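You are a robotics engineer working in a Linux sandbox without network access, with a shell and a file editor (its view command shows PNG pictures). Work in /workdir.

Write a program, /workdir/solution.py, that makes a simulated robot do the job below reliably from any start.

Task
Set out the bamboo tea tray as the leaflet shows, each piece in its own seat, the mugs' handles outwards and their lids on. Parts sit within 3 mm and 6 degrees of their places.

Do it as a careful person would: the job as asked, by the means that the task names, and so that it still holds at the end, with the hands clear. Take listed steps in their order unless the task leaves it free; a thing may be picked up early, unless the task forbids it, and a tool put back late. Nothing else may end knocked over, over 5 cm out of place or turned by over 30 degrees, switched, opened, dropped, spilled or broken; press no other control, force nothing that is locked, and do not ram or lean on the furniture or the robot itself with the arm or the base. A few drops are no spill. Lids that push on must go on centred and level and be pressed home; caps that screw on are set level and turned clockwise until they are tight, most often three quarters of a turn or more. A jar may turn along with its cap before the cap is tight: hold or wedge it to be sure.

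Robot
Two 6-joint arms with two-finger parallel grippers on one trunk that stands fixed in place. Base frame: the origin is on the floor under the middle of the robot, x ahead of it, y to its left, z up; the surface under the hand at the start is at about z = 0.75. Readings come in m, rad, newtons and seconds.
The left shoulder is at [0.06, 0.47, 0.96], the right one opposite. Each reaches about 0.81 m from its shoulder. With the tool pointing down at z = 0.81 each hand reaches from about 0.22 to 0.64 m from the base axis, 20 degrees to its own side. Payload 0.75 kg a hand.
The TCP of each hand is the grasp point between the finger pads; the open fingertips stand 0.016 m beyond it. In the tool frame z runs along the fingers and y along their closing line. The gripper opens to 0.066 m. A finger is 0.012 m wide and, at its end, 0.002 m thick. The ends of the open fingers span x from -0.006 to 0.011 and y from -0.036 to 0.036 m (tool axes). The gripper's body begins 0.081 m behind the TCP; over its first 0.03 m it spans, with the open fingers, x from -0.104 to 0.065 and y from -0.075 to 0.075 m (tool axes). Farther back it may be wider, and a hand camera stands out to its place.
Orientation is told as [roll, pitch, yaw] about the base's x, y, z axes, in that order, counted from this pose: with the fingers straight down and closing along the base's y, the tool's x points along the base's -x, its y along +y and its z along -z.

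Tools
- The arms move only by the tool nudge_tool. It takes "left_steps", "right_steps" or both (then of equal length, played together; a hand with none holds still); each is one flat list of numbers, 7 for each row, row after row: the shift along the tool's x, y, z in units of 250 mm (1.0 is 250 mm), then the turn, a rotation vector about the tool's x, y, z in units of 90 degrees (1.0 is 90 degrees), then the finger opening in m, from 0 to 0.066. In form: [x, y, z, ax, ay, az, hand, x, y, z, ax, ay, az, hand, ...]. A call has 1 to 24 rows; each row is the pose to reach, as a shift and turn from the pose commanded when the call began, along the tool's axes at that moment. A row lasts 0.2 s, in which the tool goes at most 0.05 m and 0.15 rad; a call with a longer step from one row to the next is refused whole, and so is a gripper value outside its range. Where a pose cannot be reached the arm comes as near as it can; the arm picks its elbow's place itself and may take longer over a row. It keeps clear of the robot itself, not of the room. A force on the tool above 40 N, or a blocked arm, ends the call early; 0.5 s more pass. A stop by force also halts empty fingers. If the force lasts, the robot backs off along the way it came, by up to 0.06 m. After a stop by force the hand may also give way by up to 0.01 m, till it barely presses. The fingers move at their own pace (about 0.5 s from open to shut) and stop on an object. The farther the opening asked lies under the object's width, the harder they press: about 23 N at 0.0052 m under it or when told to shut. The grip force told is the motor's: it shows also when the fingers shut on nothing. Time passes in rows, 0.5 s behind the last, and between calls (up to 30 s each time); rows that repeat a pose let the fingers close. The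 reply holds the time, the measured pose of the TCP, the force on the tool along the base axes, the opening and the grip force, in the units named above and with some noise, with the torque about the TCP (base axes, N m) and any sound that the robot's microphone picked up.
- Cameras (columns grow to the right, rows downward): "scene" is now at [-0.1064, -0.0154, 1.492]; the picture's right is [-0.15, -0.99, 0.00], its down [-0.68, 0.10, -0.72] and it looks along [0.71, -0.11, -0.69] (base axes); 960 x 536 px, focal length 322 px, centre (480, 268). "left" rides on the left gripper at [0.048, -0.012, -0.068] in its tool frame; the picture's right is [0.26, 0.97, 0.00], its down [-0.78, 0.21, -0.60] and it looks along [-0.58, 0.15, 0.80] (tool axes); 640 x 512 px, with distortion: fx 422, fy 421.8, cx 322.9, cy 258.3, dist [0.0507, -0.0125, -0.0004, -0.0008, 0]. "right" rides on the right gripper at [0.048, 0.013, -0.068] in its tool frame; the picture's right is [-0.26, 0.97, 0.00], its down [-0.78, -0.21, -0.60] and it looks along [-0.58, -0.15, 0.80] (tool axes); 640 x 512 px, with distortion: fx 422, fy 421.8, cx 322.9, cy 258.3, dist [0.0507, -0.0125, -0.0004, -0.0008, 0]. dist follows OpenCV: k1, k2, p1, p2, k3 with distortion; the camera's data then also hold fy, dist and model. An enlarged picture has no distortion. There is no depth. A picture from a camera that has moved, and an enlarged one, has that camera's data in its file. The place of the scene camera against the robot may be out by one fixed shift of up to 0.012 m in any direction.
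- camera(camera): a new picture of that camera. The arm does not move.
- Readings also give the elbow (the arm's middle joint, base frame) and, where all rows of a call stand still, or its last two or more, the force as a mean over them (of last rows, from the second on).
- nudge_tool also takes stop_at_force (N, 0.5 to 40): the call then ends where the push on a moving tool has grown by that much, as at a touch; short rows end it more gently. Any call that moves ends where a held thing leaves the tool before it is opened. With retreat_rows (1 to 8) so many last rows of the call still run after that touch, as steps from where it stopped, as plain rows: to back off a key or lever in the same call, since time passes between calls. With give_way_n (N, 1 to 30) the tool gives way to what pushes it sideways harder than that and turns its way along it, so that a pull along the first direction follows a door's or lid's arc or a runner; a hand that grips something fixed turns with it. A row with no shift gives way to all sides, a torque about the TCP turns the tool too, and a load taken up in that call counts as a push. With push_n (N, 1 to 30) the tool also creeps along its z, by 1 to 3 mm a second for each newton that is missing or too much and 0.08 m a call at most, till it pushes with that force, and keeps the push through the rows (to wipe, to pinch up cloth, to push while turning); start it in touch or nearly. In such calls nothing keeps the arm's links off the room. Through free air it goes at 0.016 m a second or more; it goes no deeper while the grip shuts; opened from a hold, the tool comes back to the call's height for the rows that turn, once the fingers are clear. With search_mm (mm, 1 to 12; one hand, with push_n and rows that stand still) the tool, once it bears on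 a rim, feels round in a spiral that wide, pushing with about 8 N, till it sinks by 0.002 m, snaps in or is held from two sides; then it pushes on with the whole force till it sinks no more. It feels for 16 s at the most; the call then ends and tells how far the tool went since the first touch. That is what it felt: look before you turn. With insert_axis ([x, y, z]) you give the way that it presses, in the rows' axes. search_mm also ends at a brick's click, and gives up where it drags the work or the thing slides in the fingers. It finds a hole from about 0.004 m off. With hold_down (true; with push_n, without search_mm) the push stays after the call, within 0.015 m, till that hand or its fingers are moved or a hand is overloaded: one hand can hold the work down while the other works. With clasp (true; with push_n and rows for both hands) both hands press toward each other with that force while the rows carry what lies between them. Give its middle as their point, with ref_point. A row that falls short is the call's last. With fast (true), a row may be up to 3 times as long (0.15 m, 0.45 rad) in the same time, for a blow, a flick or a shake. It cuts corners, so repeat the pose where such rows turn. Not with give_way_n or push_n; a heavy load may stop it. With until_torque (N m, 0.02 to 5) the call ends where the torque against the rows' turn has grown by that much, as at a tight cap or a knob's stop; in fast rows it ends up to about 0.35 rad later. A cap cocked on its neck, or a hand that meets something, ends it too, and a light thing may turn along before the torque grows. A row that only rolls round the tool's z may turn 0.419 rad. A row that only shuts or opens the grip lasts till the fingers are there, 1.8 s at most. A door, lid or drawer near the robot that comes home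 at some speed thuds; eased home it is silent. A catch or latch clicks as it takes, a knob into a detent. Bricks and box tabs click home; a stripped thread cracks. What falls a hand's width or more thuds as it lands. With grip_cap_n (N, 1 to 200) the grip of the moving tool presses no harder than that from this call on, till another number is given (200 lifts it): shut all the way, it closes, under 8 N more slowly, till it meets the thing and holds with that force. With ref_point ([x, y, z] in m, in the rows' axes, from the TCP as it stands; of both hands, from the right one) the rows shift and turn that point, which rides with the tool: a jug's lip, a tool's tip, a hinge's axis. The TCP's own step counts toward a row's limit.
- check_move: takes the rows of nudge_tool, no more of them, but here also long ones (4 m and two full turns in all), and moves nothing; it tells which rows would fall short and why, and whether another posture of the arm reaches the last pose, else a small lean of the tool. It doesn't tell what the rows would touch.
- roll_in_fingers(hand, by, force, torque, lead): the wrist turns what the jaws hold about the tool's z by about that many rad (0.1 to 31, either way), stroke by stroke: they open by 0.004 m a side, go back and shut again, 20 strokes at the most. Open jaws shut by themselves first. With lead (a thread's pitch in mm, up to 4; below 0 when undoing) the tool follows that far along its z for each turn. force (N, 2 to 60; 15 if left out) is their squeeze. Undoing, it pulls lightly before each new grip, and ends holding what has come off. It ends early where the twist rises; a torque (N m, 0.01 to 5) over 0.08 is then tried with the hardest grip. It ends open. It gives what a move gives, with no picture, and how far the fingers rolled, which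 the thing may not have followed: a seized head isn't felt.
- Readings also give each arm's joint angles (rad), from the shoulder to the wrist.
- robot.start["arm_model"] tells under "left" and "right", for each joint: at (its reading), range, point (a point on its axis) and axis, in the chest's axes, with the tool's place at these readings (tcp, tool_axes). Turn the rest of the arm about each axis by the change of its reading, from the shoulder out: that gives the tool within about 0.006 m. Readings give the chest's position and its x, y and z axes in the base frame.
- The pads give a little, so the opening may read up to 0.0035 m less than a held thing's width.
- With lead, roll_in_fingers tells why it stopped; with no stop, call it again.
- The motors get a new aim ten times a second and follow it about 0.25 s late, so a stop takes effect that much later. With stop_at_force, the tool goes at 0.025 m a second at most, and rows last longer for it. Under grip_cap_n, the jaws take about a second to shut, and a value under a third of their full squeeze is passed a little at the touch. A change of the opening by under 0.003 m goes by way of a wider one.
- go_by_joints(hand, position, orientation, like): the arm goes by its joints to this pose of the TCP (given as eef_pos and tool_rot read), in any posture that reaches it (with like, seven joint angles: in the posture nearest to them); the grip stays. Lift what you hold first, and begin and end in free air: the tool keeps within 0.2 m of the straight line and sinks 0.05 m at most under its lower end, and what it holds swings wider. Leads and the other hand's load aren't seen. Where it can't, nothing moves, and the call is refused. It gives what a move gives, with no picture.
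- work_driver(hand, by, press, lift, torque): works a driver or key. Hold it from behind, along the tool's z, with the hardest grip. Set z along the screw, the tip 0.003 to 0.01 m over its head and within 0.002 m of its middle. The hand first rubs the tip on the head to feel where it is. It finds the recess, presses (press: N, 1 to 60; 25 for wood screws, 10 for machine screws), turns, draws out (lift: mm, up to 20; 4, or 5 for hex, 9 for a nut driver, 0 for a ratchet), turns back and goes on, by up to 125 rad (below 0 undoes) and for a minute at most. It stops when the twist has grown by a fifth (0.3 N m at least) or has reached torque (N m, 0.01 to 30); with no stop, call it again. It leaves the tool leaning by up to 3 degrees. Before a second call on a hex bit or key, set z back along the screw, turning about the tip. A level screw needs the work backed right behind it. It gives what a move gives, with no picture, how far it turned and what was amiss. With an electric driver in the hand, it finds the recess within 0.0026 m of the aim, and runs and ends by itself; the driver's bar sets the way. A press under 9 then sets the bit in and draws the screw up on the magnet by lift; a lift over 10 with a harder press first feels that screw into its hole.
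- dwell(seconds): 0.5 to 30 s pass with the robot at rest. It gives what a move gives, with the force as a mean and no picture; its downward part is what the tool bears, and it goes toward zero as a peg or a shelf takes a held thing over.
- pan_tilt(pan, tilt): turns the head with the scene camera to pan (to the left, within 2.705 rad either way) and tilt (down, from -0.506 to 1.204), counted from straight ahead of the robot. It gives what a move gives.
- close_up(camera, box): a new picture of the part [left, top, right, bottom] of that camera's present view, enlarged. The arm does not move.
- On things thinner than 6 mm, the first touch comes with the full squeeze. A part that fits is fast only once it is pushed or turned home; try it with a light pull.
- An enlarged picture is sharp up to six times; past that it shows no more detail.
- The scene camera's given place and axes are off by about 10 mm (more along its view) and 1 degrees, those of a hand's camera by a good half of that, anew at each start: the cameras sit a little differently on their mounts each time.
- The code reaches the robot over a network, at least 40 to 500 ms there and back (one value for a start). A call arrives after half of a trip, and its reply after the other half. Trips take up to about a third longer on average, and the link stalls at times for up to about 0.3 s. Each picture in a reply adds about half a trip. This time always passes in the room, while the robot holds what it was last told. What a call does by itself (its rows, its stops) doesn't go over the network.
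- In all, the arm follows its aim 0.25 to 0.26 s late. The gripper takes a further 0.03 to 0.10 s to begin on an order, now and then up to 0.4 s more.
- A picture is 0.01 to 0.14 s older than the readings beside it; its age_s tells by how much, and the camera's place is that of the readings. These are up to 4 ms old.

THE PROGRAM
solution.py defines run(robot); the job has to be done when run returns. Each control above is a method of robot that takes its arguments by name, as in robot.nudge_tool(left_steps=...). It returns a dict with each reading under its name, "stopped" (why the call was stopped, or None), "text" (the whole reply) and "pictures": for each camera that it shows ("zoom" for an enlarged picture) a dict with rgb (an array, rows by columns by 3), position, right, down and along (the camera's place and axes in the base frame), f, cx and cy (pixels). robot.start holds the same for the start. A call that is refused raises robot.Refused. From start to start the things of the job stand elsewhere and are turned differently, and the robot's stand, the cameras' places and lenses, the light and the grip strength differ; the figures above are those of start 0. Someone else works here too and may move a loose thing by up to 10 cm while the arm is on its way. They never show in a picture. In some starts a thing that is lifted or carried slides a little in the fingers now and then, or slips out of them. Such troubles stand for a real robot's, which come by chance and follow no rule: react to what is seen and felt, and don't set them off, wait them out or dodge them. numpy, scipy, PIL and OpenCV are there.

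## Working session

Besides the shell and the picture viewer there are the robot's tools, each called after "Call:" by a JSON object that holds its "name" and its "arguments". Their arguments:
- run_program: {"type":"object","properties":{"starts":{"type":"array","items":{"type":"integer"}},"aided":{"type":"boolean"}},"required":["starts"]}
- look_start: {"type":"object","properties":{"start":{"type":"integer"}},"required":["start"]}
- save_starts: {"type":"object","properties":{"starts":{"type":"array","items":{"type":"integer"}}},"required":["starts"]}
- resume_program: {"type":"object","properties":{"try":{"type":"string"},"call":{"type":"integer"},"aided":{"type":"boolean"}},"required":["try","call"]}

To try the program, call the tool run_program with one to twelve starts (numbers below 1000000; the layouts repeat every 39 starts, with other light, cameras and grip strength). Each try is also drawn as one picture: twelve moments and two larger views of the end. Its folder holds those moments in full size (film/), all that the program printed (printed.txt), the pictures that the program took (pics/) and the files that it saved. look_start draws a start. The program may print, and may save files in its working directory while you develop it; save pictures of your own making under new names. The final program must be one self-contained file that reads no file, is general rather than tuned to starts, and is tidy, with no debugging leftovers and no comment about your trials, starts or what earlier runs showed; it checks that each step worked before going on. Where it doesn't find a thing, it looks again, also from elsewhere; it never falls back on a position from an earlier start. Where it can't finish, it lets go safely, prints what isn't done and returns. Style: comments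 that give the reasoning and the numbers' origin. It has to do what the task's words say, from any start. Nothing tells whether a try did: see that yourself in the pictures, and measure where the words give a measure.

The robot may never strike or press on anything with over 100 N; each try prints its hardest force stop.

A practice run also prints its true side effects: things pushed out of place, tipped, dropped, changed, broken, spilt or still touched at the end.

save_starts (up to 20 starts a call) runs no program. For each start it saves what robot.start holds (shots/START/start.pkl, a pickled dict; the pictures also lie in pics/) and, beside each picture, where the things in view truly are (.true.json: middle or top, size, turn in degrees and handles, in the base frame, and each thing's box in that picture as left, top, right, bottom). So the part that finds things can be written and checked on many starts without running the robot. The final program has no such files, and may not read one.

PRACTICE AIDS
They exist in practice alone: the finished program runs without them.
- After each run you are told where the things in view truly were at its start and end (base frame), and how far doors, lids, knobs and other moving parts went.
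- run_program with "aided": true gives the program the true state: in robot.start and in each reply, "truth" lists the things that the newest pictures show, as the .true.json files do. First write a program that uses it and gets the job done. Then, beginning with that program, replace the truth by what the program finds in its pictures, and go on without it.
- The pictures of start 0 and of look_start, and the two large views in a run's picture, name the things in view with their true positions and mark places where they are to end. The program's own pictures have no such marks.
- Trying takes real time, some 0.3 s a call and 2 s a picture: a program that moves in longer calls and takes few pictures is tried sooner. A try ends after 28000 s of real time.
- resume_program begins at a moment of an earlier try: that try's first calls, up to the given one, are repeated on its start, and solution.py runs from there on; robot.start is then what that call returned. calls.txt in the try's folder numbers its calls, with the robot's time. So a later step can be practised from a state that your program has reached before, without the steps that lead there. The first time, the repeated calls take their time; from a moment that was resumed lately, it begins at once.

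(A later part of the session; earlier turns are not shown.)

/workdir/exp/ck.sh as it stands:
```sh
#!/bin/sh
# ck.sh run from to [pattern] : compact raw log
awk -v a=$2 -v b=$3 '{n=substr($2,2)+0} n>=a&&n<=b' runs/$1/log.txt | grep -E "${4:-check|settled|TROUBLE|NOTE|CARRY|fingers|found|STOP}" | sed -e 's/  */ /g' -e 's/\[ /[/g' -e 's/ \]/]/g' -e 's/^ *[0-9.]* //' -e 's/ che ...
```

```bash
cd /workdir && cat src/h_scene.py; cat exp/ov.py
```

```text
# --------------------------------------------------------------------------
# The scene: all things, kept up to date from the pictures.
# --------------------------------------------------------------------------

PIECES = (["red carton", "yellow carton", "green carton", "mug", "mug", "organiser"]
          + ["infuser"] * 2 + ["lid"] * 2 + ["spoon"] * 2 + ["milk"] * 2
          + ["sugar stick"] * 2 + ["coffee stick"] * 2 + ["divider"] * 2)  # the plainest to see first
# The counter's working area, in m about where the tray first lies.
COUNTER_LOW, COUNTER_HIGH = np.array([-0.24, -0.66]), np.array([0.27, 0.64])
BASE_PLATE = (0.2, 0.84)  # the front and the top of the plate that carries the arms
CONFIRMED = 0.5  # support of a true fit is 0.6 to 1; that of a chance fit stays under 0.45


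def fingers_alone(views):
    """A view that shows black what is dark in all of several views, and the rest like the counter."""
    light = np.max([view.soft.sum(axis=2) for view in views], axis=0)
    bright = cv2.threshold(np.uint8(np.clip(35 * np.log(light + 1), 0, 255)), 0, 1, cv2.THRESH_OTSU)[1]
    labels = cv2.connectedComponents(bright)[1]
    ground = np.uint8(labels == np.bincount(labels[bright > 0]).argmax())
    # Along the outline the grey levels are kept, which place it to a part of a pixel.
    darkest, lightest = cv2.erode(light, np.ones((7, 7))), widened(light, 3)
    rim = widened(ground, 2) > cv2.erode(ground, np.ones((5, 5)))
    share = np.where(rim, (light - darkest) / (lightest - darkest + 1), ground)
    view = copy.copy(views[-1])
    view.soft = np.float32(BLACK + share[..., None] * np.subtract(COUNTER, BLACK))
    return view


class Scene:
    def __init__(self):
        self.belief = Belief()
        self.camera = Frame(self.belief)
        self.boards = [Thing(self.belief, KINDS[name]) for name in ("tray", "left mat", "right mat")]
        self.tray, self.right_mat = self.boards[0], self.boards[2]
        self.pieces = [Thing(self.belief, KINDS[name]) for name in PIECES]
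        self.arms = []
        self.home = None  # where the tray was first seen
        self.clutter = self.suspected = self.open_ground = None  # by the terrain's cells; see chart

    def things(self):
        return [thing for thing in self.boards + self.pieces if thing.known]

    def bodies(self, but=None):
        return ([thing for thing in self.things() if thing is not but]
                + [body for arm in self.arms for body in arm.veils()])

    def on_counter(self, points):
        if self.home is None:
            return np.all(np.abs(points[..., :2] - [0.55, 0]) < [0.45, 0.8], axis=-1)
        local = points[..., :2] - self.home[:2]
        return np.all((local > COUNTER_LOW) & (local < COUNTER_HIGH), axis=-1)

    def ground(self, points):
        """The height of the counter or board under each point; pockets count as filled."""
        height = np.full(len(points), TABLE_Z)
        for board in self.boards:
            if board.known:
                local = apply(inv(board.pose), points)
                for _, middle, half in board.kind.solids:
                    over = np.all(np.abs(local - middle)[:, :2] < half[:2], axis=1)
                    height[over] = np.maximum(height[over], TABLE_Z + middle[2] + half[2])
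        return height

    def gap(self, kind, pose):
        """How far a thing could sink before it met the counter or a board."""
        points = apply(pose, kind.skin)
        return (points[:, 2] - (TABLE_Z if kind.is_board else self.ground(points))).min()

    def has_room(self, kind, pose):
        """Whether a thing could be there: on the counter, and not inside another of its class."""
        points = apply(pose, kind.skin)
        if kind.is_board:
            side = {"tray": 0, "left mat": 1, "right mat": -1}[kind.name]
            return side == 0 or side * (pose[1, 3] - self.home[1]) > 0.2
        gaps = [distances(other.kind.solids, apply(inv(other.pose), points))
                for other in self.pieces if other.known]
        return self.on_counter(pose[:3, 3]) and all(gap.min() > -6 * MM and np.mean(gap < 2 * MM) < 0.25
                                                    for gap in gaps)

    def take(self, view, thing, fit):
        # Model and lens errors are about 0.15 mm.  The distance follows from the size in the
        # picture, which blur and model may put out by twice that.
        sight = apply(inv(fit.pose), view.pose[:3, 3]) - thing.mesh.middle
        floor = thing.slack(0.15 * MM / thing.mesh.radius, 0.15 * MM)
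        floor[3:, 3:] += np.outer(sight, sight) * (0.3 * MM / thing.mesh.radius) ** 2
        self.belief.absorb(view.camera, thing, fit, floor)
        thing.misses = 0

    def follow(self, view, thing):
        """Checks a thing against a picture and refines the estimate; None if it is out of sight."""
        others = self.bodies(but=thing)
        doubt = self.belief.doubt(view.camera, thing)
        fit = Fit(view, thing.mesh, thing.pose, doubt + thing.nudge(0.4), others)
        if fit.count < Fit.FEWEST:
            return None
        if fit.support < 0.7:  # it may have been pushed, or have slid in the fingers
            second = Fit(view, thing.mesh, thing.pose, doubt + thing.nudge(4.0), others)
            if second.support > fit.support + 0.12 and second.score() > 1.2 * fit.score():
                fit = second
        thing.fit = fit
        if fit.support < CONFIRMED:
            thing.misses += fit.count > 0.3 * fit.total and fit.support < 0.4
            return False
        blur = doubt + thing.nudge(0.2)
        surprise = fit.offset @ fit.info @ np.linalg.solve(np.eye(6) + blur @ fit.info, fit.offset)
        if surprise > 20:
            thing.loosen(thing.nudge(3.0))
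        self.take(view, thing, fit)
        return True

    def refind(self, view, piece):
        """Tries other poses of a loose piece on a close picture; tells whether it is there at all."""
        kind, piece.known = piece.kind, False
        search, prior = Search(view, self), spreads(2 * DEG, 1 * MM, piece.mesh.middle)
        own, *fits = [search.tried(kind, piece.pose @ twin, prior) for twin in [np.eye(4)] + kind.twins]
        for stage in range(3):
            if own.support < 0.6 and max(fit.merit for fit in [own] + fits) < kind.usual - 0.15:
                fits += self.candidates([search], kind, 1, stage)
        best = max(fits, key=Fit.evidence, default=own)
        if best.merit > 0.6 and best.support > own.support + 0.03:
            self.enter(view, piece, best)
        piece.known |= own.support > CONFIRMED
        return piece.known

    def refind_held(self, view, piece):
        """Tries a held piece swivelled and slid in the fingers; tells whether it was found."""
        tool, others = piece.parent.pose, self.bodies(but=piece)
        fits = [Fit(view, piece.mesh, shifted(turned_about(piece.pose, apply(tool, PAD), angle * tool[:3, 1]),
                                              -slide * Z), piece.nudge(4.0), others)
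                for angle in np.arange(-60, 61, 12) * DEG for slide in (0, 8 * MM)]
        best = max(fits, key=Fit.score)
        if best.support > 0.6:
            piece.put(best.pose, piece.nudge(3.0), piece.parent)
            self.follow(view, piece)
        return best.support > 0.6

    def follow_fingers(self, views, arm):
        """The empty fingers, alike in several of a hand's pictures, tell how its camera sits."""
        view, fingers = fingers_alone(views), arm.fingers()
        doubt = self.belief.doubt(view.camera, arm.linkage) + spreads(0.003, 2 * MM)
        # From a wrong distance only one finger would be matched, so several are tried.
        fit = max((Fit(view, fingers.mesh, shifted(fingers.pose, depth * MM * view.pose[:3, 2]), doubt, [])
                   for depth in (-10, 0, 10)), key=lambda fit: fit.support)
        if fit.support > 0.45:
            self.belief.absorb(view.camera, arm.linkage, fit, spreads(0.004, 0.3 * MM))
        return fit.support > 0.45

    def observe(self, view):
        """Follows all that a picture shows, from the largest down, which steadies the camera."""
        def size(thing):
            pixels = view.pixels(apply(thing.pose, thing.kind.skin))
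            depth = view.local(thing.middle)[2]
            share = view.inside(pixels).mean()
            return share * thing.mesh.radius / max(depth, 0.05) if depth > 0 else 0.0

        sizes = {thing: size(thing) for thing in self.things()}
        return {thing: self.follow(view, thing) for thing in sorted(sizes, key=lambda t: -sizes[t])
                if sizes[thing] * view.focal > 7}

    def enter(self, view, thing, fit, parent=None):
        """Takes a newly found thing into the estimate."""
        flat = thing.kind.is_board
        if flat:
            yaw = np.arctan2(fit.pose[1, 0], fit.pose[0, 0])
            pose = pose_of(turn(yaw * Z), np.append(fit.pose[:2, 3], TABLE_Z))
            thing.put(pose, spreads([5e-4, 5e-4, 0.1], [0.03, 0.03, 0.1 * MM]))
        else:
            thing.put(fit.pose, thing.slack(10 * DEG, 4 * MM), parent)
        fit.pull = np.zeros(6)
        self.take(view, thing, fit)

    def holders(self, kind):
        """The places on the right mat that keep sticks and dividers upright."""
        places = RACK_HOLES if "stick" in kind.name else DIVIDER_SLOTS if kind.name == "divider" else []
        return [self.right_mat.pose @ pose_of(pos=np.array([x, y, MAT_TOP]) * MM)
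                for x, y in places if self.right_mat.known]

    def is_held_fast(self, piece):
        return piece.parent is not None or any(np.linalg.norm(place[:3, 3] - piece.pose[:3, 3]) < 5 * MM
                                               for place in self.holders(piece.kind))

    def chart(self, view):
        """Charts from a wide picture how high other things may stand, and where the counter is bare.

        Nothing can stand higher on a spot than the picture shows something foreign above it.
        Where a known thing hides the spot itself, such a height is only suspected.
        """
        known = widened(silhouette(view, self.bodies()), 3) > 0
        around = (widened(silhouette(view, [self.tray]), 45) > 0) & ~known
        light, hue = brightness_and_hue(log_colour(cv2.GaussianBlur(view.soft, (0, 0), 0.7)))
        light, hue = light - np.median(light[around]), hue - np.median(hue[around], axis=0)
        rough = np.hypot(*(cv2.Sobel(light, cv2.CV_32F, k, 1 - k) / 8 for k in (0, 1)))
        foreign = ((np.abs(light + 0.1) > 0.5) | (np.linalg.norm(hue, axis=2) > 0.13)
                   | (rough > 0.045)) & ~known
        foreign = cv2.morphologyEx(foreign.astype(np.uint8), cv2.MORPH_CLOSE, np.ones((7, 7)))
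        # Bare counter runs on to the tray; a patch of its colour inside an outline does not.
        labels = cv2.connectedComponents(1 - foreign, connectivity=4)[1]
        foreign = labels != np.bincount(labels[around & (foreign == 0)]).argmax()
        shown = np.where(known, 0, np.where(foreign, 1, -1)).astype(np.float32)
        step = 3
        grid = np.moveaxis(np.indices(np.array(Terrain.SHAPE) // step), 0, -1) * step + 1
        grid = Terrain.CORNER + Terrain.CELL * grid
        rises = np.arange(0, 0.3, 6 * MM)
        columns = np.array([cv2.remap(shown, view.pixels(np.dstack(
            [grid, np.full(grid.shape[:2], TABLE_Z + rise)])).astype(np.float32), None, cv2.INTER_NEAREST)
            for rise in rises])
        standing = np.array([np.cumsum(gaps, axis=0) < 2 for gaps in (columns <= 0, columns < 0)])
        heights = TABLE_Z + np.max(rises[:, None, None] * (standing & (columns > 0)), axis=1)
        heights[:, grid[..., 0] < self.home[0] + COUNTER_LOW[0] + 0.03] = TABLE_Z
        heights[:, grid[..., 0] < BASE_PLATE[0]] = BASE_PLATE[1]
        bare = cv2.erode(((columns[0] <= 0) & self.on_counter(grid)).astype(np.uint8), np.ones((5, 5)))
        self.clutter, self.suspected, self.open_ground = (
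            np.kron(cells, np.ones((step, step), cells.dtype)) for cells in (*np.float32(heights), bare > 0))
        for thing, cells in itertools.product(self.things(), (self.clutter, self.suspected)):
            # Where a known thing stands, nothing else does.
            corners = (apply(thing.pose, thing.mesh.points)[:, :2] - Terrain.CORNER) / Terrain.CELL
            outline = cv2.convexHull(np.round(corners[:, ::-1]).astype(np.int32))
            cv2.fillConvexPoly(cells, outline, TABLE_Z)
            cv2.polylines(cells, [outline], True, TABLE_Z, 13)

    def search(self, views, wanted):
        """Looks for things that are not known, taking plain cases first so that they hide less."""
        searches = [Search(view, self) for view in views]
        doubtful = {thing.kind: [] for thing in wanted}

        def accept(kind, fit, least):
            missing = [thing for thing in wanted if thing.kind is kind and not thing.known]
            if missing and fit.merit > least and self.has_room(kind, fit.pose):
                missing[0].fit = fit
                self.enter(fit.view, missing[0], fit)
                for search in searches:
                    search.cover(missing[:1])
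            return all(thing.known for thing in missing)

        for stage in (0, 0, 1, 2):
            for kind in doubtful:
                count = sum(thing.kind is kind and not thing.known for thing in wanted)
                for fit in self.candidates(searches, kind, count, stage):
                    doubtful[kind].append(fit)
                    if accept(kind, fit, kind.usual - 0.1):
                        break
            for kind, fits in doubtful.items() if stage else ():
                for fit in sorted(fits, key=Fit.evidence, reverse=True):
                    accept(kind, fit, kind.usual - 0.2 if stage == 1 else 0.52)

    def candidates(self, searches, kind, count, stage):
        """Fits of a kind of thing, from the most promising spots on."""
        if not count:
            return
        for pose in self.holders(kind) if stage == 0 else ():
            yield max((search.tried(kind, pose, spreads(2 * DEG, 1 * MM)) for search in searches),
                      key=lambda fit: fit.merit)
        spots = [(promise, pixel, search) for search in searches
                 for promise, pixel in search.spots(kind, count + 3)]
        tried = []
        for _, pixel, search in sorted(spots, key=lambda spot: -spot[0]):
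            place = search.view.on_level(pixel, TABLE_Z + kind.mesh.middle[2])
            if (len(tried) < count + 3 and search.free[int(pixel[1]), int(pixel[0])]
                    and all(np.linalg.norm(place - other) > kind.girth / 3 for other in tried)):
                tried.append(place)
                yield from filter(None, [search.best(kind, pixel, stage)])
# ov.py run k crop tag tag ... : overlays of the estimate on the program's pictures -> tmp/a.png   (tag = call number)
exec(open('/workdir/exp/dev.py').read(),globals()); src('a_geom','c_mesh','c_things','d_view','e_kin','f_belief','g_search','h_scene','i_arm')
def looks(run):
    out={}
    with open('/workdir/runs/%s/looks.pkl'%run,'rb') as f:
        while True:
            try: d=pickle.load(f)
            except Exception: return out
            out[int(d['tag'].split('_')[0])]=d
def picfile(run,n):
    calls=[int(l.split()[0]) for l in open('/workdir/runs/%s/calls.txt'%run) if l.split()[-1] in ('camera','close_up')]
    g=sorted([f for f in glob.glob('/workdir/runs/%s/pics/*.png'%run) if '/000_' not in f],key=lambda f:int(os.path.basename(f).split('_')[0]))
    assert len(g)==len(calls),(len(g),len(calls)); return g[calls.index(n)]
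class Cam:
    def __init__(s,p): s.pose=p
def scene_of(run,d):
    v=View(load(picfile(run,int(d['tag'].split('_')[0]))),Cam(d['cam']))
    B=[]
    for n,k,p in d['things']:
        if k: b=Body(KINDS[n].mesh,p); B.append((n,b))
    F=[Body(finger_mesh(round(max(w,0),4)),p) for s,p,w,pl in d['arms']]
    V=[Body(HANDS[s],p,True) for s,p,w,pl in d['arms']]+[Body(finger_root_mesh(round(w,3)),p,True) for s,p,w,pl in d['arms']]
    return v,B,F,V
if __name__=='__main__':
    run,k,crop=sys.argv[1],float(sys.argv[2]),sys.argv[3]; L=looks(run); ims=[]
    for t in sys.argv[4:]:
        raw=t.endswith('r'); d=L[int(t.rstrip('r'))]; v,B,F,V=scene_of(run,d); bs=[b for n,b in B]
        im=draw(v,[] if raw else bs+F,bs+F+V,k,spacing=4)
        if crop!='0':
            w,h=map(int,crop.split('x')); c=v.size/2
            if 'zoom' not in d['tag']: c=v.pixels(apply([p for s,p,_,_ in d['arms'] if s in d['tag']][0],PAD))
            a=np.clip(c-[w/2,h/2],0,v.size-[w,h]); a=(a*k).astype(int); im=im[a[1]:a[1]+int(h*k),a[0]:a[0]+int(w*k)].copy()
        cv2.putText(im,d['tag'],(4,14),0,0.5,(0,255,255)); ims.append(im)
    sheet('/workdir/tmp/a.png',ims,1930)
```

```bash
cd /workdir && python3 exp/ov.py 014_start10 1 0 34 36 57 && cat src/c_things.py | sed -n 1,252p
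```

```text
# --------------------------------------------------------------------------
# The things of the job.  Sizes are in mm and were measured by fitting these
# models to enlarged camera pictures; colours are those of a lit, level face.
# Each frame has its origin in the middle of the foot and z up.
# --------------------------------------------------------------------------

COUNTER = (64, 56, 42)
BAMBOO = (128, 103, 60)
FELT = (74, 100, 114)
WOOD = (98, 54, 33)
CHINA = (170, 166, 155)
STEEL = (115, 113, 108)
FOIL = (46, 83, 137)
RED, YELLOW, GREEN = (135, 46, 40), (169, 130, 36), (53, 106, 58)
BLACK = (22, 22, 21)

TRAY_TOP, BLOCK_TOP, MAT_TOP = 16, 40, 8
STICK_HOLES = [(95, 108), (95, 146), (45, 108), (45, 146)]
MILK_POCKETS = [(90, -128), (32, -128)]
MUG_POCKETS = [(-62, 96), (-62, -96)]
ORGANISER_POCKET = (75, -3)
SPOON_GROOVES = (24, -24)
DIVIDER_GROOVES = (25, -25)
RACK_HOLES = [(-114.5, y) for y in (75, 25, -25, -75)]
DIVIDER_SLOTS = [(-34.5, 90), (-34.5, 40)]


def dimmed(colour):
    return tuple(0.8 * c for c in colour)


def box(low, high):
    """A solid for the distance checks: (is round, middle, half sizes)."""
    low, high = np.array(low) * MM, np.array(high) * MM
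    return False, (low + high) / 2, (high - low) / 2


def ring(inner, outer, low, high, x=0, y=0):
    """An upright tube; its half sizes are half the wall, the wall's radius and half the height."""
    inner = inner or -outer
    return (True, np.array([x, y, (low + high) / 2]) * MM,
            np.array([outer - inner, outer + inner, high - low]) * MM / 2)


class Kind:
    """What the things of one sort share.

    spins: how many turns about its z leave it alike (0 for a round thing).
    rests: the axes of its own that can point up when it lies loose.
    twins: turns that leave it so nearly alike that each has to be tried on a picture.
    """

    def __init__(self, name, patches, solids, colours, spins=1, rests=(Z,), mass=0.02, twins=()):
        self.name, self.solids, self.colours = name, solids, colours
        self.spins, self.rests, self.mass = spins, [unit(np.array(r, float)) for r in rests], mass
        self.mesh = Mesh(patches, valleys=name == "lid")
        self.skin = self.mesh.surface_points(max(5 * MM, self.mesh.radius / 7))
        self.girth = np.median(np.ptp(self.mesh.bounds, axis=0))
        self.is_board = self.girth > 0.2
        self.is_slim = name.endswith(("stick", "divider"))  # it does not stand by itself
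        # The share of its edges that a picture usually confirms; things hide part of a board.
        self.usual = 0.65 if self.is_board else 0.85
        self.plain = 0.25 if name == "divider" else 0.5  # edge-on, a divider shows little colour
        self.twins = [pose_of(turn(angle * DEG * Z)) for angle in twins]

    def likes(self, count=24):
        """The turns in its own frame that leave it alike."""
        angles = np.linspace(0, 2 * np.pi, self.spins or count, endpoint=False)
        return np.array([pose_of(turn(a * Z)) for a in angles])

    def apart(self, a, b):
        """The angle between two orientations, leaving out the turns that change nothing."""
        if self.spins == 0:
            return float(np.arccos(np.clip(a[:3, 2] @ b[:3, 2], -1, 1)))
        return min(turn_angle(a[:3, :3] @ like[:3, :3], b) for like in self.likes())

    def aligned(self, pose, like):
        """The same thing in the same place, with its frame turned as nearly like another as can be."""
        relative = pose[:3, :3].T @ like[:3, :3]
        angle = np.arctan2(relative[1, 0] - relative[0, 1], relative[0, 0] + relative[1, 1])
        if self.spins:
            angle = np.round(angle * self.spins / (2 * np.pi)) * 2 * np.pi / self.spins
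        return pose @ pose_of(turn(angle * Z))


def tray_kind():
    groove = np.array([(-114, -8.3), (-32, -8.3), (-32, -15.2), (14, -15.2),
                       (14, 15.2), (-32, 15.2), (-32, 8.3), (-114, 8.3)])
    pockets = ([(circle(x, y, 34), 8) for x, y in MUG_POCKETS]
               + [(circle(x, y, 16.4, 28), 6) for x, y in MILK_POCKETS]
               + [(groove + [0, y], 11) for y in SPOON_GROOVES]
               + [(oblong(*ORGANISER_POCKET, 44, 156), 6)])
    patches = slab(oblong(0, 0, 240, 340, 12), 0, TRAY_TOP, BAMBOO, pockets, 19.3)
    patches += slab(oblong(70, 127, 84, 70, 4), TRAY_TOP, BLOCK_TOP, BAMBOO,
                    [(circle(x, y, 6.8, 20), TRAY_TOP + 1) for x, y in STICK_HOLES], 19.3)
    return Kind("tray", patches, [box((-120, -170, 0), (120, 170, TRAY_TOP)),
                                  box((28, 92, 0), (112, 162, BLOCK_TOP))], [BAMBOO])


def left_mat_kind():
    patches = slab(oblong(0, 0, 340, 234.5, 10), 0, MAT_TOP, FELT, step=500)
    solids = [box((-170, -117, 0), (170, 117, MAT_TOP))]
    for x, length in ((123, 28), (24.5, 20), (-37.5, 28), (-136, 20)):  # rests for the spoons
        patches += slab(oblong(x, 0, length, 23, 1), MAT_TOP, 14, FELT, step=500)
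        solids.append(box((x - length / 2, -11.5, 0), (x + length / 2, 11.5, 14)))
    return Kind("left mat", patches, solids, [FELT])


def right_mat_kind():
    patches = slab(oblong(0, 0, 310, 234.5, 10), 0, MAT_TOP, FELT, step=500)
    patches += slab(oblong(-114.5, 0, 30, 180, 5), MAT_TOP, 32, FELT,
                    [(circle(x, y, 6.8, 20), MAT_TOP + 1) for x, y in RACK_HOLES], 19.3)
    solids = [box((-155, -117, 0), (155, 117, MAT_TOP)), box((-130, -90, 0), (-99, 90, 32))]
    for x, y in DIVIDER_SLOTS:
        patches += slab(oblong(x, y, 46, 14.5, 2), MAT_TOP, 22, FELT,
                        [(oblong(x, y, 35, 5), MAT_TOP + 1)], 9.3)
        solids.append(box((x - 23, y - 7.5, 0), (x + 23, y + 7.5, 22)))
    return Kind("right mat", patches, solids, [FELT])


def stick_kind(name, colour):
    profile = [(4.4, 0), (6, 2.6), (6, 82.4), (4.4, 85)]
    return Kind(name, turned(profile, colour, 20), [ring(0, 6, 0, 85)], [colour], 0, (Z, X), 0.005)


def organiser_kind():
    side = [(15, -73)]
    for y in sorted(DIVIDER_GROOVES):
        side += [(15, y - 2.5), (17.5, y - 2.5), (17.5, y + 2.5), (15, y + 2.5)]
    side = np.array(side + [(15, 73)])
    patches = slab(oblong(0, 0, 42, 154), 0, 40, WOOD, [(np.vstack([side, -side]), 4)], 7.3)
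    solids = [box((15, -77, 0), (21, 77, 40)), box((-21, -77, 0), (-15, 77, 40)),
              box((-21, 73, 0), (21, 77, 40)), box((-21, -77, 0), (21, -73, 40)),
              box((-21, -77, 0), (21, 77, 4))]
    return Kind("organiser", patches, solids, [WOOD], 2, (Z, X, -Z), 0.08)


def cuboid_kind(name, size, colour, rests):
    low, high = (-size[0] / 2, -size[1] / 2, 0), (size[0] / 2, size[1] / 2, size[2])
    return Kind(name, block(low, high, colour), [box(low, high)], [colour], 2, rests)


def milk_kind():
    profile = [(13.8, 0), (14.7, 1), (17.4, 25.2), (19.5, 25.2), (19.5, 26)]
    return Kind("milk", turned(profile, [CHINA, CHINA, FOIL, FOIL], 28),
                [ring(0, 15.5, 0, 13), ring(0, 17, 13, 25), ring(0, 19.5, 24.5, 26)],
                [FOIL, CHINA], 0, (Z, (0.98, 0, 0.19), -Z), 0.015)


def mug_kind():
    bend = np.linspace(0, np.pi / 2, 5)
    handle = ([(31, 21.3)] + [(45.4 + 16.6 * np.sin(a), 41 - 16.6 * np.cos(a)) for a in bend]
              + [(50 + 12 * np.cos(a), 58.3 + 12 * np.sin(a)) for a in bend] + [(32, 70.3)])
    profile = [(28.3, 0), (31.9, 3.6), (34, 85), (30, 85), (28, 5)]
    patches = turned(profile, [CHINA] * 3 + [dimmed(CHINA)]) + tube(handle, 4.9, CHINA)
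    solids = [ring(29.7, 33.8, 55, 85), ring(28.5, 33, 0, 55), ring(0, 31, 0, 5),
              box((33, -5, 18), (67, 5, 75))]
    return Kind("mug", patches, solids, [CHINA], 1, (Z, Y, -Z), 0.22, range(20, 360, 20))


def spoon_kind():
    def rim(scale, z):
        return at_height(circle(0, 0, scale, 28) * [20, 12.9] + [42, 0], z)

    def section(x, half, top):
        return np.array([(x, -half, top - 3), (x, half, top - 3), (x, half, top), (x, -half, top)])

    shine = (150, 148, 140)
    patches = lofted([rim(0.3, 0), rim(0.75, 2.6), rim(1, 6.4)], shine)
    patches += lofted([section(-61.5, 4.1, 3), section(-56, 5, 3.3), section(6.7, 2.6, 11.3),
                       section(23, 2.7, 7.3)], shine)
    solids = [box((22, -12, 1), (62, 12, 6.4)), box((-25, -3.3, 5), (22, 3.3, 11)),
              box((-62, -5, 0), (-25, 5, 7))]
    return Kind("spoon", patches, solids, [CHINA], 1, (Z, -Z))


def infuser_kind():
    profile = [(21.8, 0), (24, 2.3), (28, 52), (33, 52), (33, 54.5), (28, 54.5), (28, 64),
               (24.5, 64), (21, 3)]
    patches = turned(profile, [dimmed(STEEL)] * 3 + [STEEL] * 4 + [dimmed(STEEL)])
    solids = [ring(24.5, 28, 30, 64), ring(22, 26, 0, 30), ring(0, 24, 0, 3), ring(26, 33, 52, 55.5)]
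    return Kind("infuser", patches, solids, [CHINA], 0, (Z, (0.985, 0, 0.17), -Z), 0.05)


def lid_kind():
    profile = [(23, 0), (23, 5), (30, 5), (30, 10.1), (28.7, 11.4), (8, 11.4), (8, 26), (6, 28)]
    patches = turned(profile, [WOOD, WOOD, dimmed(WOOD), WOOD, WOOD, dimmed(WOOD), WOOD])
    solids = [ring(0, 23, 0, 5), ring(0, 30, 5, 11.4), ring(0, 8, 11, 28)]
    return Kind("lid", patches, solids, [WOOD], 0, (Z, (0.6, 0, -0.8)), 0.025)


KINDS = {kind.name: kind for kind in (
    tray_kind(), left_mat_kind(), right_mat_kind(), organiser_kind(), milk_kind(), mug_kind(),
    spoon_kind(), infuser_kind(), lid_kind(),
    stick_kind("sugar stick", CHINA), stick_kind("coffee stick", WOOD),
    cuboid_kind("divider", (34, 3.5, 52), BAMBOO, (Y,)),
    cuboid_kind("red carton", (27, 43, 64), RED, (Z, X, Y)),
    cuboid_kind("yellow carton", (27, 43, 64), YELLOW, (Z, X, Y)),
    cuboid_kind("green carton", (27, 43, 64), GREEN, (Z, X, Y)))}


def distances(solids, points):
    """From each point to the nearest of some solids; negative inside."""
    nearest = np.full(len(points), np.inf)
    for is_round, middle, half in solids:
        local = points - middle
        if is_round:
            over = np.column_stack([np.abs(np.hypot(local[:, 0], local[:, 1]) - half[1]) - half[0],
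                                    np.abs(local[:, 2]) - half[2]])
        else:
            over = np.abs(local) - half
        outside = np.linalg.norm(np.maximum(over, 0), axis=1)
        nearest = np.minimum(nearest, outside + np.minimum(over.max(axis=1), 0))
    return nearest


# --------------------------------------------------------------------------
# The hand, in mm along the tool's axes, fitted to its outline in the pictures.
# --------------------------------------------------------------------------

# Sections of a finger: z, its span in x, and its inner and outer face counted
# from half the opening.  The inner face slopes by 6 degrees, so the tips grip.
FINGER = [(-47, -25.4, 24.6, 7.0, 26.6), (-30, -18.8, 17.7, 4.9, 23.1),
          (-10, -11.3, 14.0, 2.7, 14.0), (17.2, -1.2, 8.7, 0.0, 1.6)]
FINGER_ROOT = ((-28, 7.5, -66), (33, 28, -46))
PAD = np.array([3.7, 0, 14]) * MM  # where the tips bear on what they hold
PAD_GIVE = 0.8 * MM  # by so much the opening reads less than a held thing's width
WIDE_OPEN = 66 * MM
HAND_BLOCKS = [((-26, -77, -100), (22, 77, -66)),  # rail
               ((-42, -35, -140), (30, 35, -93)),  # motor
               ((-108, -23, -136), (-40, 23, -92)),  # unused camera housing
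               ((-36, -36, -235), (36, 36, -140))]  # wrist
CAMERA_BLOCK = ((22, -2, -92), (68, 28, -64))  # on the right hand; mirrored on the left


def finger_patches():
    return lofted([np.array([(a, inner, z), (b, inner, z), (b, outer, z), (a, outer, z)])
                   for z, a, b, inner, outer in FINGER], BLACK)


def both_fingers(patches, opening):
    return [patch for sign in (1, -1) for patch in
            moved(patches, np.diag([1, sign, 1]), (0, sign * opening / 2 / MM, 0))]


def hand_patches(side):
    camera = moved(block(*CAMERA_BLOCK, BLACK), np.diag([1, 1 if side == "right" else -1, 1]))
    return [patch for low, high in HAND_BLOCKS for patch in block(low, high, BLACK)] + camera


HANDS = {side: Mesh(hand_patches(side)) for side in SIDES}
LIMB = Mesh(block((-42, -42, -40), (42, 42, 340), BLACK))  # upper arm or forearm, from its joint on
```

View /workdir/tmp/a.png

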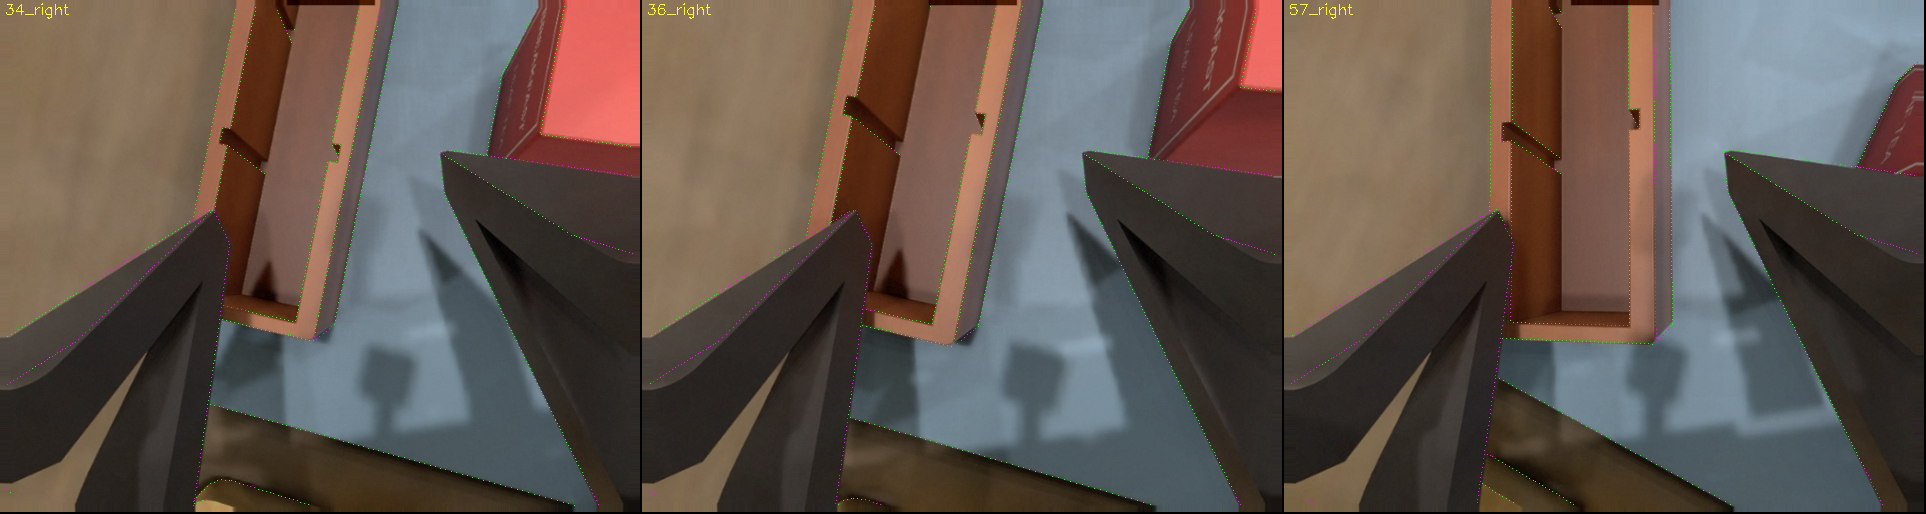

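```bash
cd /workdir && echo "== 3"; W=200 exp/ck.sh 014_start3 92 145 'check|TROUBLE|NOTE|CARRY|fingers|move|watcher|REFUSED'; tail -22 runs/014_start3/log.txt | grep -A1 File | head -30; tail -3 runs/014_start3/calls.txt
```

```text
== 3
c92 T 0.62 s[-0.7 -0. 0. 0.2 -0.1 -0.6] 
c92 CARRY coffee stick [343. -486.4 800.2] tilt 1 seat [95. 146. 17.] right cost 2.5 w12 pad[0. 0.3 72.9] lean 61>60 seat drop 0 cpu 32
c97 move r pace 30.0 miss [-13.1 -8.5 -207.3] dq [-52. 311.4 309.4 -122.6 -453.4 -224.7] F [-0.3 0.3 -5.6] w 22.3
c101 move r pace 10.0 miss [-21.5 -6.1 -186.7] dq [-49.2 323.5 242.4 -80.5 -372.8 -179.7] F [-1.8 0.6 -2.] w 22.3
c102 T 0.80 
c105 move r pace 3.8 miss [-32.7 -3.9 -132.4] dq [-45.5 239.7 168.3 -57.2 -255.8 -134.5] F [-2.3 1.2 -2.5] w 22.3
c106 move r pace 10.0 miss [-31.6 -4.2 -132.3] dq [-44.9 241.1 163.9 -57.6 -256.5 -130.5] F [-6.2 3.4 -2.1] w 22.3
c107 move r pace 10.0 miss [-30.1 -3.9 -131.6] dq [-42.8 242.4 157.4 -56.3 -255.5 -130.3] F [-6.8 1.6 -2.1] w 22.3
c108 move r pace 10.0 miss [-29.7 -3.9 -128.8] dq [-43.2 239.8 152.5 -52.6 -248.2 -127.2] F [-5.5 2.6 -3.] w 22.3
c109 move r pace 10.0 miss [-28.5 -3.2 -126.4] dq [-41. 234. 148.7 -50.3 -248.6 -121.5] F [-4.7 2.2 -2.3] w 22.3
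c110 fingers r asked 0.0 read 0.1
c110 TROUBLE in pick the right hand missed the coffee stick
c111 fingers l asked 76.0 read 66.0
c112 move l pace 10.0 miss [0.6 -0.6 -0.5] dq [-0.1 2.3 -1. -2. -1.3 1.] F [0.7 -1. 0.7] w 66.0
c114 move l pace 30.0 miss [-0.6 -0.3 1.] dq [-1.8 -2.1 -2.3 0.5 2.7 0.6] F [-0.3 1.1 -1.1] w 66.0
c116 fingers r asked 10.1 read 10.0
c117 move r pace 10.0 miss [-17.1 -5.4 -85.1] dq [-23.7 52.7 252.2 -95.5 -144.9 -116.4] F [-1.1 0. -5.] w 10.0
c118 move r pace 30.0 miss [-153.9 -12.6 12.7] dq [256. -808. 563.3 -709.5 -341.5 -833.2] F [-1.1 0.1 -6.2] w 10.0
c123 CARRY coffee stick [343.8 -486.6 800.2] tilt 0 seat [95. 146. 17.] right cost 2.3 w12 pad[0. 0.2 72.8] lean 50>50 seat drop 8 cpu 37
c124 move r pace 30.0 miss [2.4 2. 8.6] dq [1.4 -25. -4.4 5.7 7.9 5.4] F [3.7 1. -4.6] w 22.1
c127 move r pace 10.0 miss [4.6 1.3 7.4] dq [2.9 -20.2 -8.6 -1.4 5.8 1.7] F [-1. -0.5 -4.1] w 22.1
c128 T 0.77 
c129 move r pace 3.8 miss [4.2 1.3 5.8] dq [1.1 -15.2 -8.9 1.5 5.7 -2.4] F [-0.6 0.8 -3.4] w 22.1
c130 move r pace 10.0 miss [-0.3 0.3 -2.1] dq [1.3 5.5 0.2 -0.2 -3.1 6.1] F [-2.6 0.2 1.6] w 22.1
c131 move r pace 10.0 miss [1.3 1.2 6.3] dq [1.2 -18.8 0.6 2.9 6.2 2.7] F [4.7 0.4 -3.4] w 22.1
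c132 move r pace 10.0 miss [0.9 1. -0.6] dq [2.9 0.7 -1.6 0.2 -2.9 4.1] F [-1.9 0.2 0.8] w 22.1
c133 move r pace 10.0 miss [1.5 0.4 5.8] dq [-1. -16.6 -1. 2. 6.4 2.6] F [4.5 1. -2.9] w 22.1
c134 fingers r asked 0.0 read 10.5
c135 move r pace 5.0 miss [-0.9 2.3 -0.7] dq [3.8 2.2 0.1 6.5 1.5 6.] F [4. 1.1 0.1] w 10.5
c138 move r pace 30.0 miss [234.5 547.2 -159.2] dq [571.5 706.7 -711.3 862.8 -1599.7 2977.9] F [11.2 2. 0.1] w 10.5
c140 move l pace 30.0 miss [-0.3 0.1 -0.2] dq [-1. -1.4 1.8 1.8 -1.2 -3.] F [2. -1.3 0.7] w 66.0
c140 watcher [375.3 383.8 1099.1] cpu 0.2
c143 T 0.84 h[-0.3 0.5 -0.3 -3.9 -0. 4.3] s[-1.4 -0.8 -0. -228.6 -549.2 205.6] 
c143 NOTE rethink in put_down 
c143 NOTE new leg right cost 1.8 w11 pad[0. 1. 67.2] lean 50>50 seat drop 8
c144 REFUSED nudge_tool row 1 steps farther than a row can; nothing moved
  File "solution.py", line 2417, in travel
    arm.move([arm.linkage.readings_for(stop)[0] for stop in (*ends, pose)], Arm.TRAVEL)
--
  File "solution.py", line 2894, in g
    try: r = f(self, *a, **k)
--
  File "solution.py", line 1833, in move
    self.play(aims + aims[-1:] + [self.aim_for(path[-1], np.zeros(6))])
--
  File "solution.py", line 1798, in play
    reply = self.robot.nudge_tool(**{self.side + "_steps": numbers}, **options)
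  File "solution.py", line 2880, in g
    try: rep = f(**k)
--
--
141 293.5 s camera
142 294.1 s close_up
143 294.8 s close_up
```

```bash
cd /workdir && echo "== 2"; W=200 exp/ck.sh 014_start2 35 126 'check|settled|STROKE|TROUBLE|NOTE|CARRY|watcher'
```

```text
== 2
c35 NOTE fingers True
c35 CARRY organiser [538.3 -355.1 778.2] tilt 0 seat [75. -3. 6.] right cost 0.5 w42 pad[0. 0.6 26.3] lean 20>20 seat drop 0 cpu 19
c40 T 0.87 e[-1.7 6.9 0.] tilt 0/0
c48 watcher [357.7 332.3 986.8] cpu 0.2
c51 T 0.88 h[0. 0.6 0.1 0.4 -0.2 -0.4] s[-0.7 0.2 -0. 0.2 -1.4 29.6] e[-4.5 6.1 0.7] tilt 1/1
c55 T 0.78 h[-0.1 0.4 0.2 0.6 -0.3 -0.6] s[0.2 0. 0.3 0.6 0.7 12.] e[-4.1 6.7 0.] tilt 0/0
c59 S [0.2 -0.4 0.3 1.2 1.1 15.1]
c62 T 0.68 h[-0.1 0. 0.1 0.7 -0.3 -0.6] s[0.6 -0.1 0.2 0.5 0.7 10.2] e[-4.2 6.6 0.3] tilt 1/1
c62 STROKE organiser goal 6.0 got 10.2 [0.6 -0.1 0.2 0.5 0.7 10.2] bend 0.69 wrist 1.06
c66 T 0.71 h[-0. -0. 0.1 0.7 -0.3 -0.6] s[-0. -0.2 0.1 -0.4 0.3 14.2] e[-4.1 6.3 0.3] tilt 0/0
c66 S [-0. -0.2 0.1 -0.4 0.3 14.2]
c69 T 0.67 h[0. 0.1 0.1 0.7 -0.2 -0.7] s[0.1 -0.3 0.1 1.2 2. 10.] e[-4.5 5.9 0.1] tilt 0/0
c69 STROKE organiser goal 6.0 got 10.0 [0.1 -0.3 0.1 1.2 2. 10.] bend 0.68 wrist 1.06
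c73 T 0.72 h[0. 0.1 0.1 0.7 -0.2 -0.7] s[0. -0.2 -0.1 0.5 0.5 15.3] e[-4.1 6.5 0.4] tilt 0/0
c74 S [0.1 -0. -0.1 0.3 -0.1 13.]
c77 T 0.71 h[0. -0.2 0.1 0.8 -0.2 -0.7] s[0.6 -0.3 0.1 0.6 1. 9.3] e[-4.1 5.7 0.4] tilt 1/1
c77 STROKE organiser goal 6.0 got 9.3 [0.6 -0.3 0.1 0.6 1. 9.3] bend 0.69 wrist 1.06
c82 T 0.83 h[0. -0.2 0.1 0.8 -0.2 -0.7] s[0.1 -0.2 -0. 1.1 0.8 15.4] e[-4.6 5.8 0.5] tilt 0/0
c83 S [0.1 0. 0.1 -0.4 -0.2 12.3]
c86 T 0.67 h[0. -0.2 0.1 0.9 -0.2 -0.7] s[0.2 -0.2 0.1 0.7 1.1 9.9] e[-4. 6. 0.1] tilt 0/0
c86 STROKE organiser goal 6.0 got 9.9 [0.2 -0.2 0.1 0.7 1.1 9.9] bend 0.68 wrist 1.07
c90 T 0.71 h[0.1 -0.3 0.1 0.8 -0.2 -0.7] s[-0. -0. -0. 0.5 0.1 16.3] e[-4.1 6.1 0.4] tilt 0/0
c94 S [-0.1 -0. 0.2 -0.5 0.2 14.6]
c97 T 0.71 h[0. -0.7 0.1 1. -0.2 -0.7] s[0.8 -0.2 -0. 0.6 1.8 9.1] e[-4.2 6.5 0.3] tilt 1/1
c97 STROKE organiser goal 6.0 got 9.1 [0.8 -0.2 -0. 0.6 1.8 9.1] bend 0.68 wrist 1.07
c101 T 0.71 h[0.1 -0.7 0.1 1. -0.2 -0.7] s[0.1 -0. -0. 0.6 0.9 15.5] e[-5. 5.8 0.6] tilt 0/0
c103 S [-0. 0.1 0.2 0.1 0.7 13.4]
c106 T 0.71 h[0. -3.8 -0. 1.7 -0.2 -0.7] s[3.2 0. 0. 0.4 2.5 5.9] e[-4.2 6.3 0.] tilt 3/3
c106 STROKE organiser goal 6.0 got 9.1 [3.2 0. 0. 0.4 2.5 5.9] bend 0.66 wrist 1.08
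c111 T 0.82 h[0.2 -3.7 0. 1.6 -0.2 -0.7] s[0.1 -0.3 -0.2 1.2 1. 16.1] e[-4.5 6. 0.3] tilt 0/0
c115 S [-0.2 0.1 0. -0.3 -0.7 11.4]
c118 T 0.73 h[0.2 -3.9 -0. 1.7 -0.2 -0.7] s[0.2 -0.1 0. 0.2 -0.2 5.5] e[-4.4 5.8 -0.3] tilt 0/0
c118 STROKE organiser goal 6.0 got 5.5 [0.2 -0.1 0. 0.2 -0.2 5.5] bend 0.59 wrist 1.14
c121 T 0.75 h[0.1 -3.9 -0.1 1.7 -0.2 -0.8] s[0. -0.1 -0. 0.8 -0.2 1.4] e[-4.9 5.8 0.6] tilt 0/0
c121 STROKE organiser goal -5.5 got 1.4 [0. -0.1 -0. 0.8 -0.2 1.4] bend 0.59 wrist 1.14
c126 T 0.76 s[0.1 -0.1 0.1 0.6 -0.1 -0.] e[-5. 5.8 0.2] tilt 0/0
c126 CARRY divider [382.1 -267.4 784.] tilt 0 seat [0. 25. 4.] right cost 0.6 w4 pad[-0.9 0. 43.4] lean 30>30 seat drop 0 cpu 32
```

```bash
cd /workdir && W=260 exp/ck.sh 014_start3 88 101 'TEXT|move|CARRY|watcher|pick'; grep -h TEXT runs/014_start*/log.txt | cut -c1-250 | sed -e 's/^ *[0-9.]* c[0-9]* //' | sed -e 's/[0-9.]\+/N/g' | sort | uniq -c | sort -rn | head; sed -n 93,99p runs/014_start3/calls.txt; cat src/e_kin.py
```

```text
c89 move r pace 10.0 miss [-0. -0.4 2.1] dq [0.1 -2.8 -1.7 -0.6 5.4 2.2] F [4.5 4.9 -1.7] w 22.3
c92 CARRY coffee stick [343. -486.4 800.2] tilt 1 seat [95. 146. 17.] right cost 2.5 w12 pad[0. 0.3 72.9] lean 61>60 seat drop 0 cpu 32
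c92 pick
c97 move r pace 30.0 miss [-13.1 -8.5 -207.3] dq [-52. 311.4 309.4 -122.6 -453.4 -224.7] F [-0.3 0.3 -5.6] w 22.3
c101 move r pace 10.0 miss [-21.5 -6.1 -186.7] dq [-49.2 323.5 242.4 -80.5 -372.8 -179.7] F [-1.8 0.6 -2.] w 22.3
93 186.7 s nudge_tool
94 191.1 s nudge_tool
95 195.4 s nudge_tool
96 198.3 s nudge_tool
97 199.4 s nudge_tool
98 199.7 s close_up
99 200.8 s camera
# --------------------------------------------------------------------------
# The arms' geometry, from robot.start["arm_model"]: waist, shoulder, elbow,
# forearm roll, wrist pitch and wrist roll.  Here both arms count their angles
# alike; the left arm's readings have the opposite sign at three joints.
# --------------------------------------------------------------------------

SHOULDER = {"left": np.array([0.06, 0.47, 0.96]), "right": np.array([0.06, -0.47, 0.96])}
READING_SIGN = {"left": np.array([-1, 1, 1, -1, 1, -1]), "right": np.ones(6)}
UPPER_ARM = np.array([0.0596, 0.0, 0.30])
FOREARM = 0.30
ARM_SPAN = np.linalg.norm(UPPER_ARM) + FOREARM
WRIST_TO_TCP = 0.1998
FINGERS_DOWN = np.diag([-1.0, 1.0, -1.0])  # the tool's axes at roll, pitch and yaw zero


def about(axis, angles):
    """Rotation matrices about the y (1) or z (2) axis for an array of angles."""
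    i, j = (axis + 1) % 3, (axis + 2) % 3
    out = np.zeros(np.shape(angles) + (3, 3))
    out[..., axis, axis] = 1
    out[..., i, i] = out[..., j, j] = np.cos(angles)
    out[..., j, i] = np.sin(angles)
    out[..., i, j] = -out[..., j, i]
    return out


def chain(side, joints):
    """The tool's pose, and each joint's axis and a point on it."""
    rot, place = np.eye(3), SHOULDER[side]
    axes, places = [], []
    links = (0 * Z, UPPER_ARM, FOREARM * Z, 0 * Z, 0 * Z, WRIST_TO_TCP * Z)
    for angle, axis, link in zip(joints, (2, 1, 1, 2, 1, 2), links):
        axes.append(rot[:, axis])
        places.append(place)
        rot = rot @ about(axis, angle)
        place = place + rot @ link
    return pose_of(rot, place), np.array(axes), np.array(places)


def joint_twists(axes, places):
    """The tool's twist for a turn of each joint (6 x 6)."""
    return np.vstack([axes.T, np.cross(places, axes).T])


def joints_for(side, poses):
    """Joint angles (elbow up, wrist bent down) for tool poses, and the reach to spare."""
    wrist = poses[..., :3, 3] - WRIST_TO_TCP * poses[..., :3, 2] - SHOULDER[side]
    waist = np.arctan2(wrist[..., 1], wrist[..., 0])
    span = np.linalg.norm(wrist, axis=-1)
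    upper, crank = np.linalg.norm(UPPER_ARM), np.arctan2(UPPER_ARM[0], UPPER_ARM[2])
    bend = np.arccos(np.clip((span ** 2 - upper ** 2 - FOREARM ** 2) / (2 * upper * FOREARM), -1, 1))
    shoulder = (np.arccos(wrist[..., 2] / span) - crank
                - np.arctan2(FOREARM * np.sin(bend), upper + FOREARM * np.cos(bend)))
    elbow = bend + crank
    rest = np.swapaxes(about(2, waist) @ about(1, shoulder + elbow), -1, -2) @ poses[..., :3, :3]
    joints = np.stack([waist, shoulder, elbow, np.arctan2(rest[..., 1, 2], rest[..., 0, 2]),
                       np.arccos(np.clip(rest[..., 2, 2], -1, 1)),
                       np.arctan2(rest[..., 2, 1], -rest[..., 2, 0])], axis=-1)
    return joints, ARM_SPAN - span


def weight_torques(tool, axes, places, load=0.0):
    """What the links' weight puts on each joint (N m); masses as on arms of this size."""
    elbow, wrist = places[2], places[3]
    masses = [(0.8, 0.35 * places[1] + 0.65 * elbow, 2), (0.75, 0.35 * elbow + 0.65 * wrist, 4),
              (0.7, tool[:3, 3] - 0.11 * tool[:3, 2] - 0.012 * tool[:3, 0], 6),
              (load, tool[:3, 3], 6)]
    torques = np.zeros(6)
    for mass, point, count in masses:
        arms = point - places[:count]
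        torques[:count] += 9.81 * mass * (axes[:count, 1] * arms[:, 0] - axes[:count, 0] * arms[:, 1])
    return torques


def read_pose(reading, side):
    rot = Rotation.from_euler("xyz", reading[side + "_tool_rot"]).as_matrix() @ FINGERS_DOWN
    return pose_of(rot, reading[side + "_eef_pos"])
```

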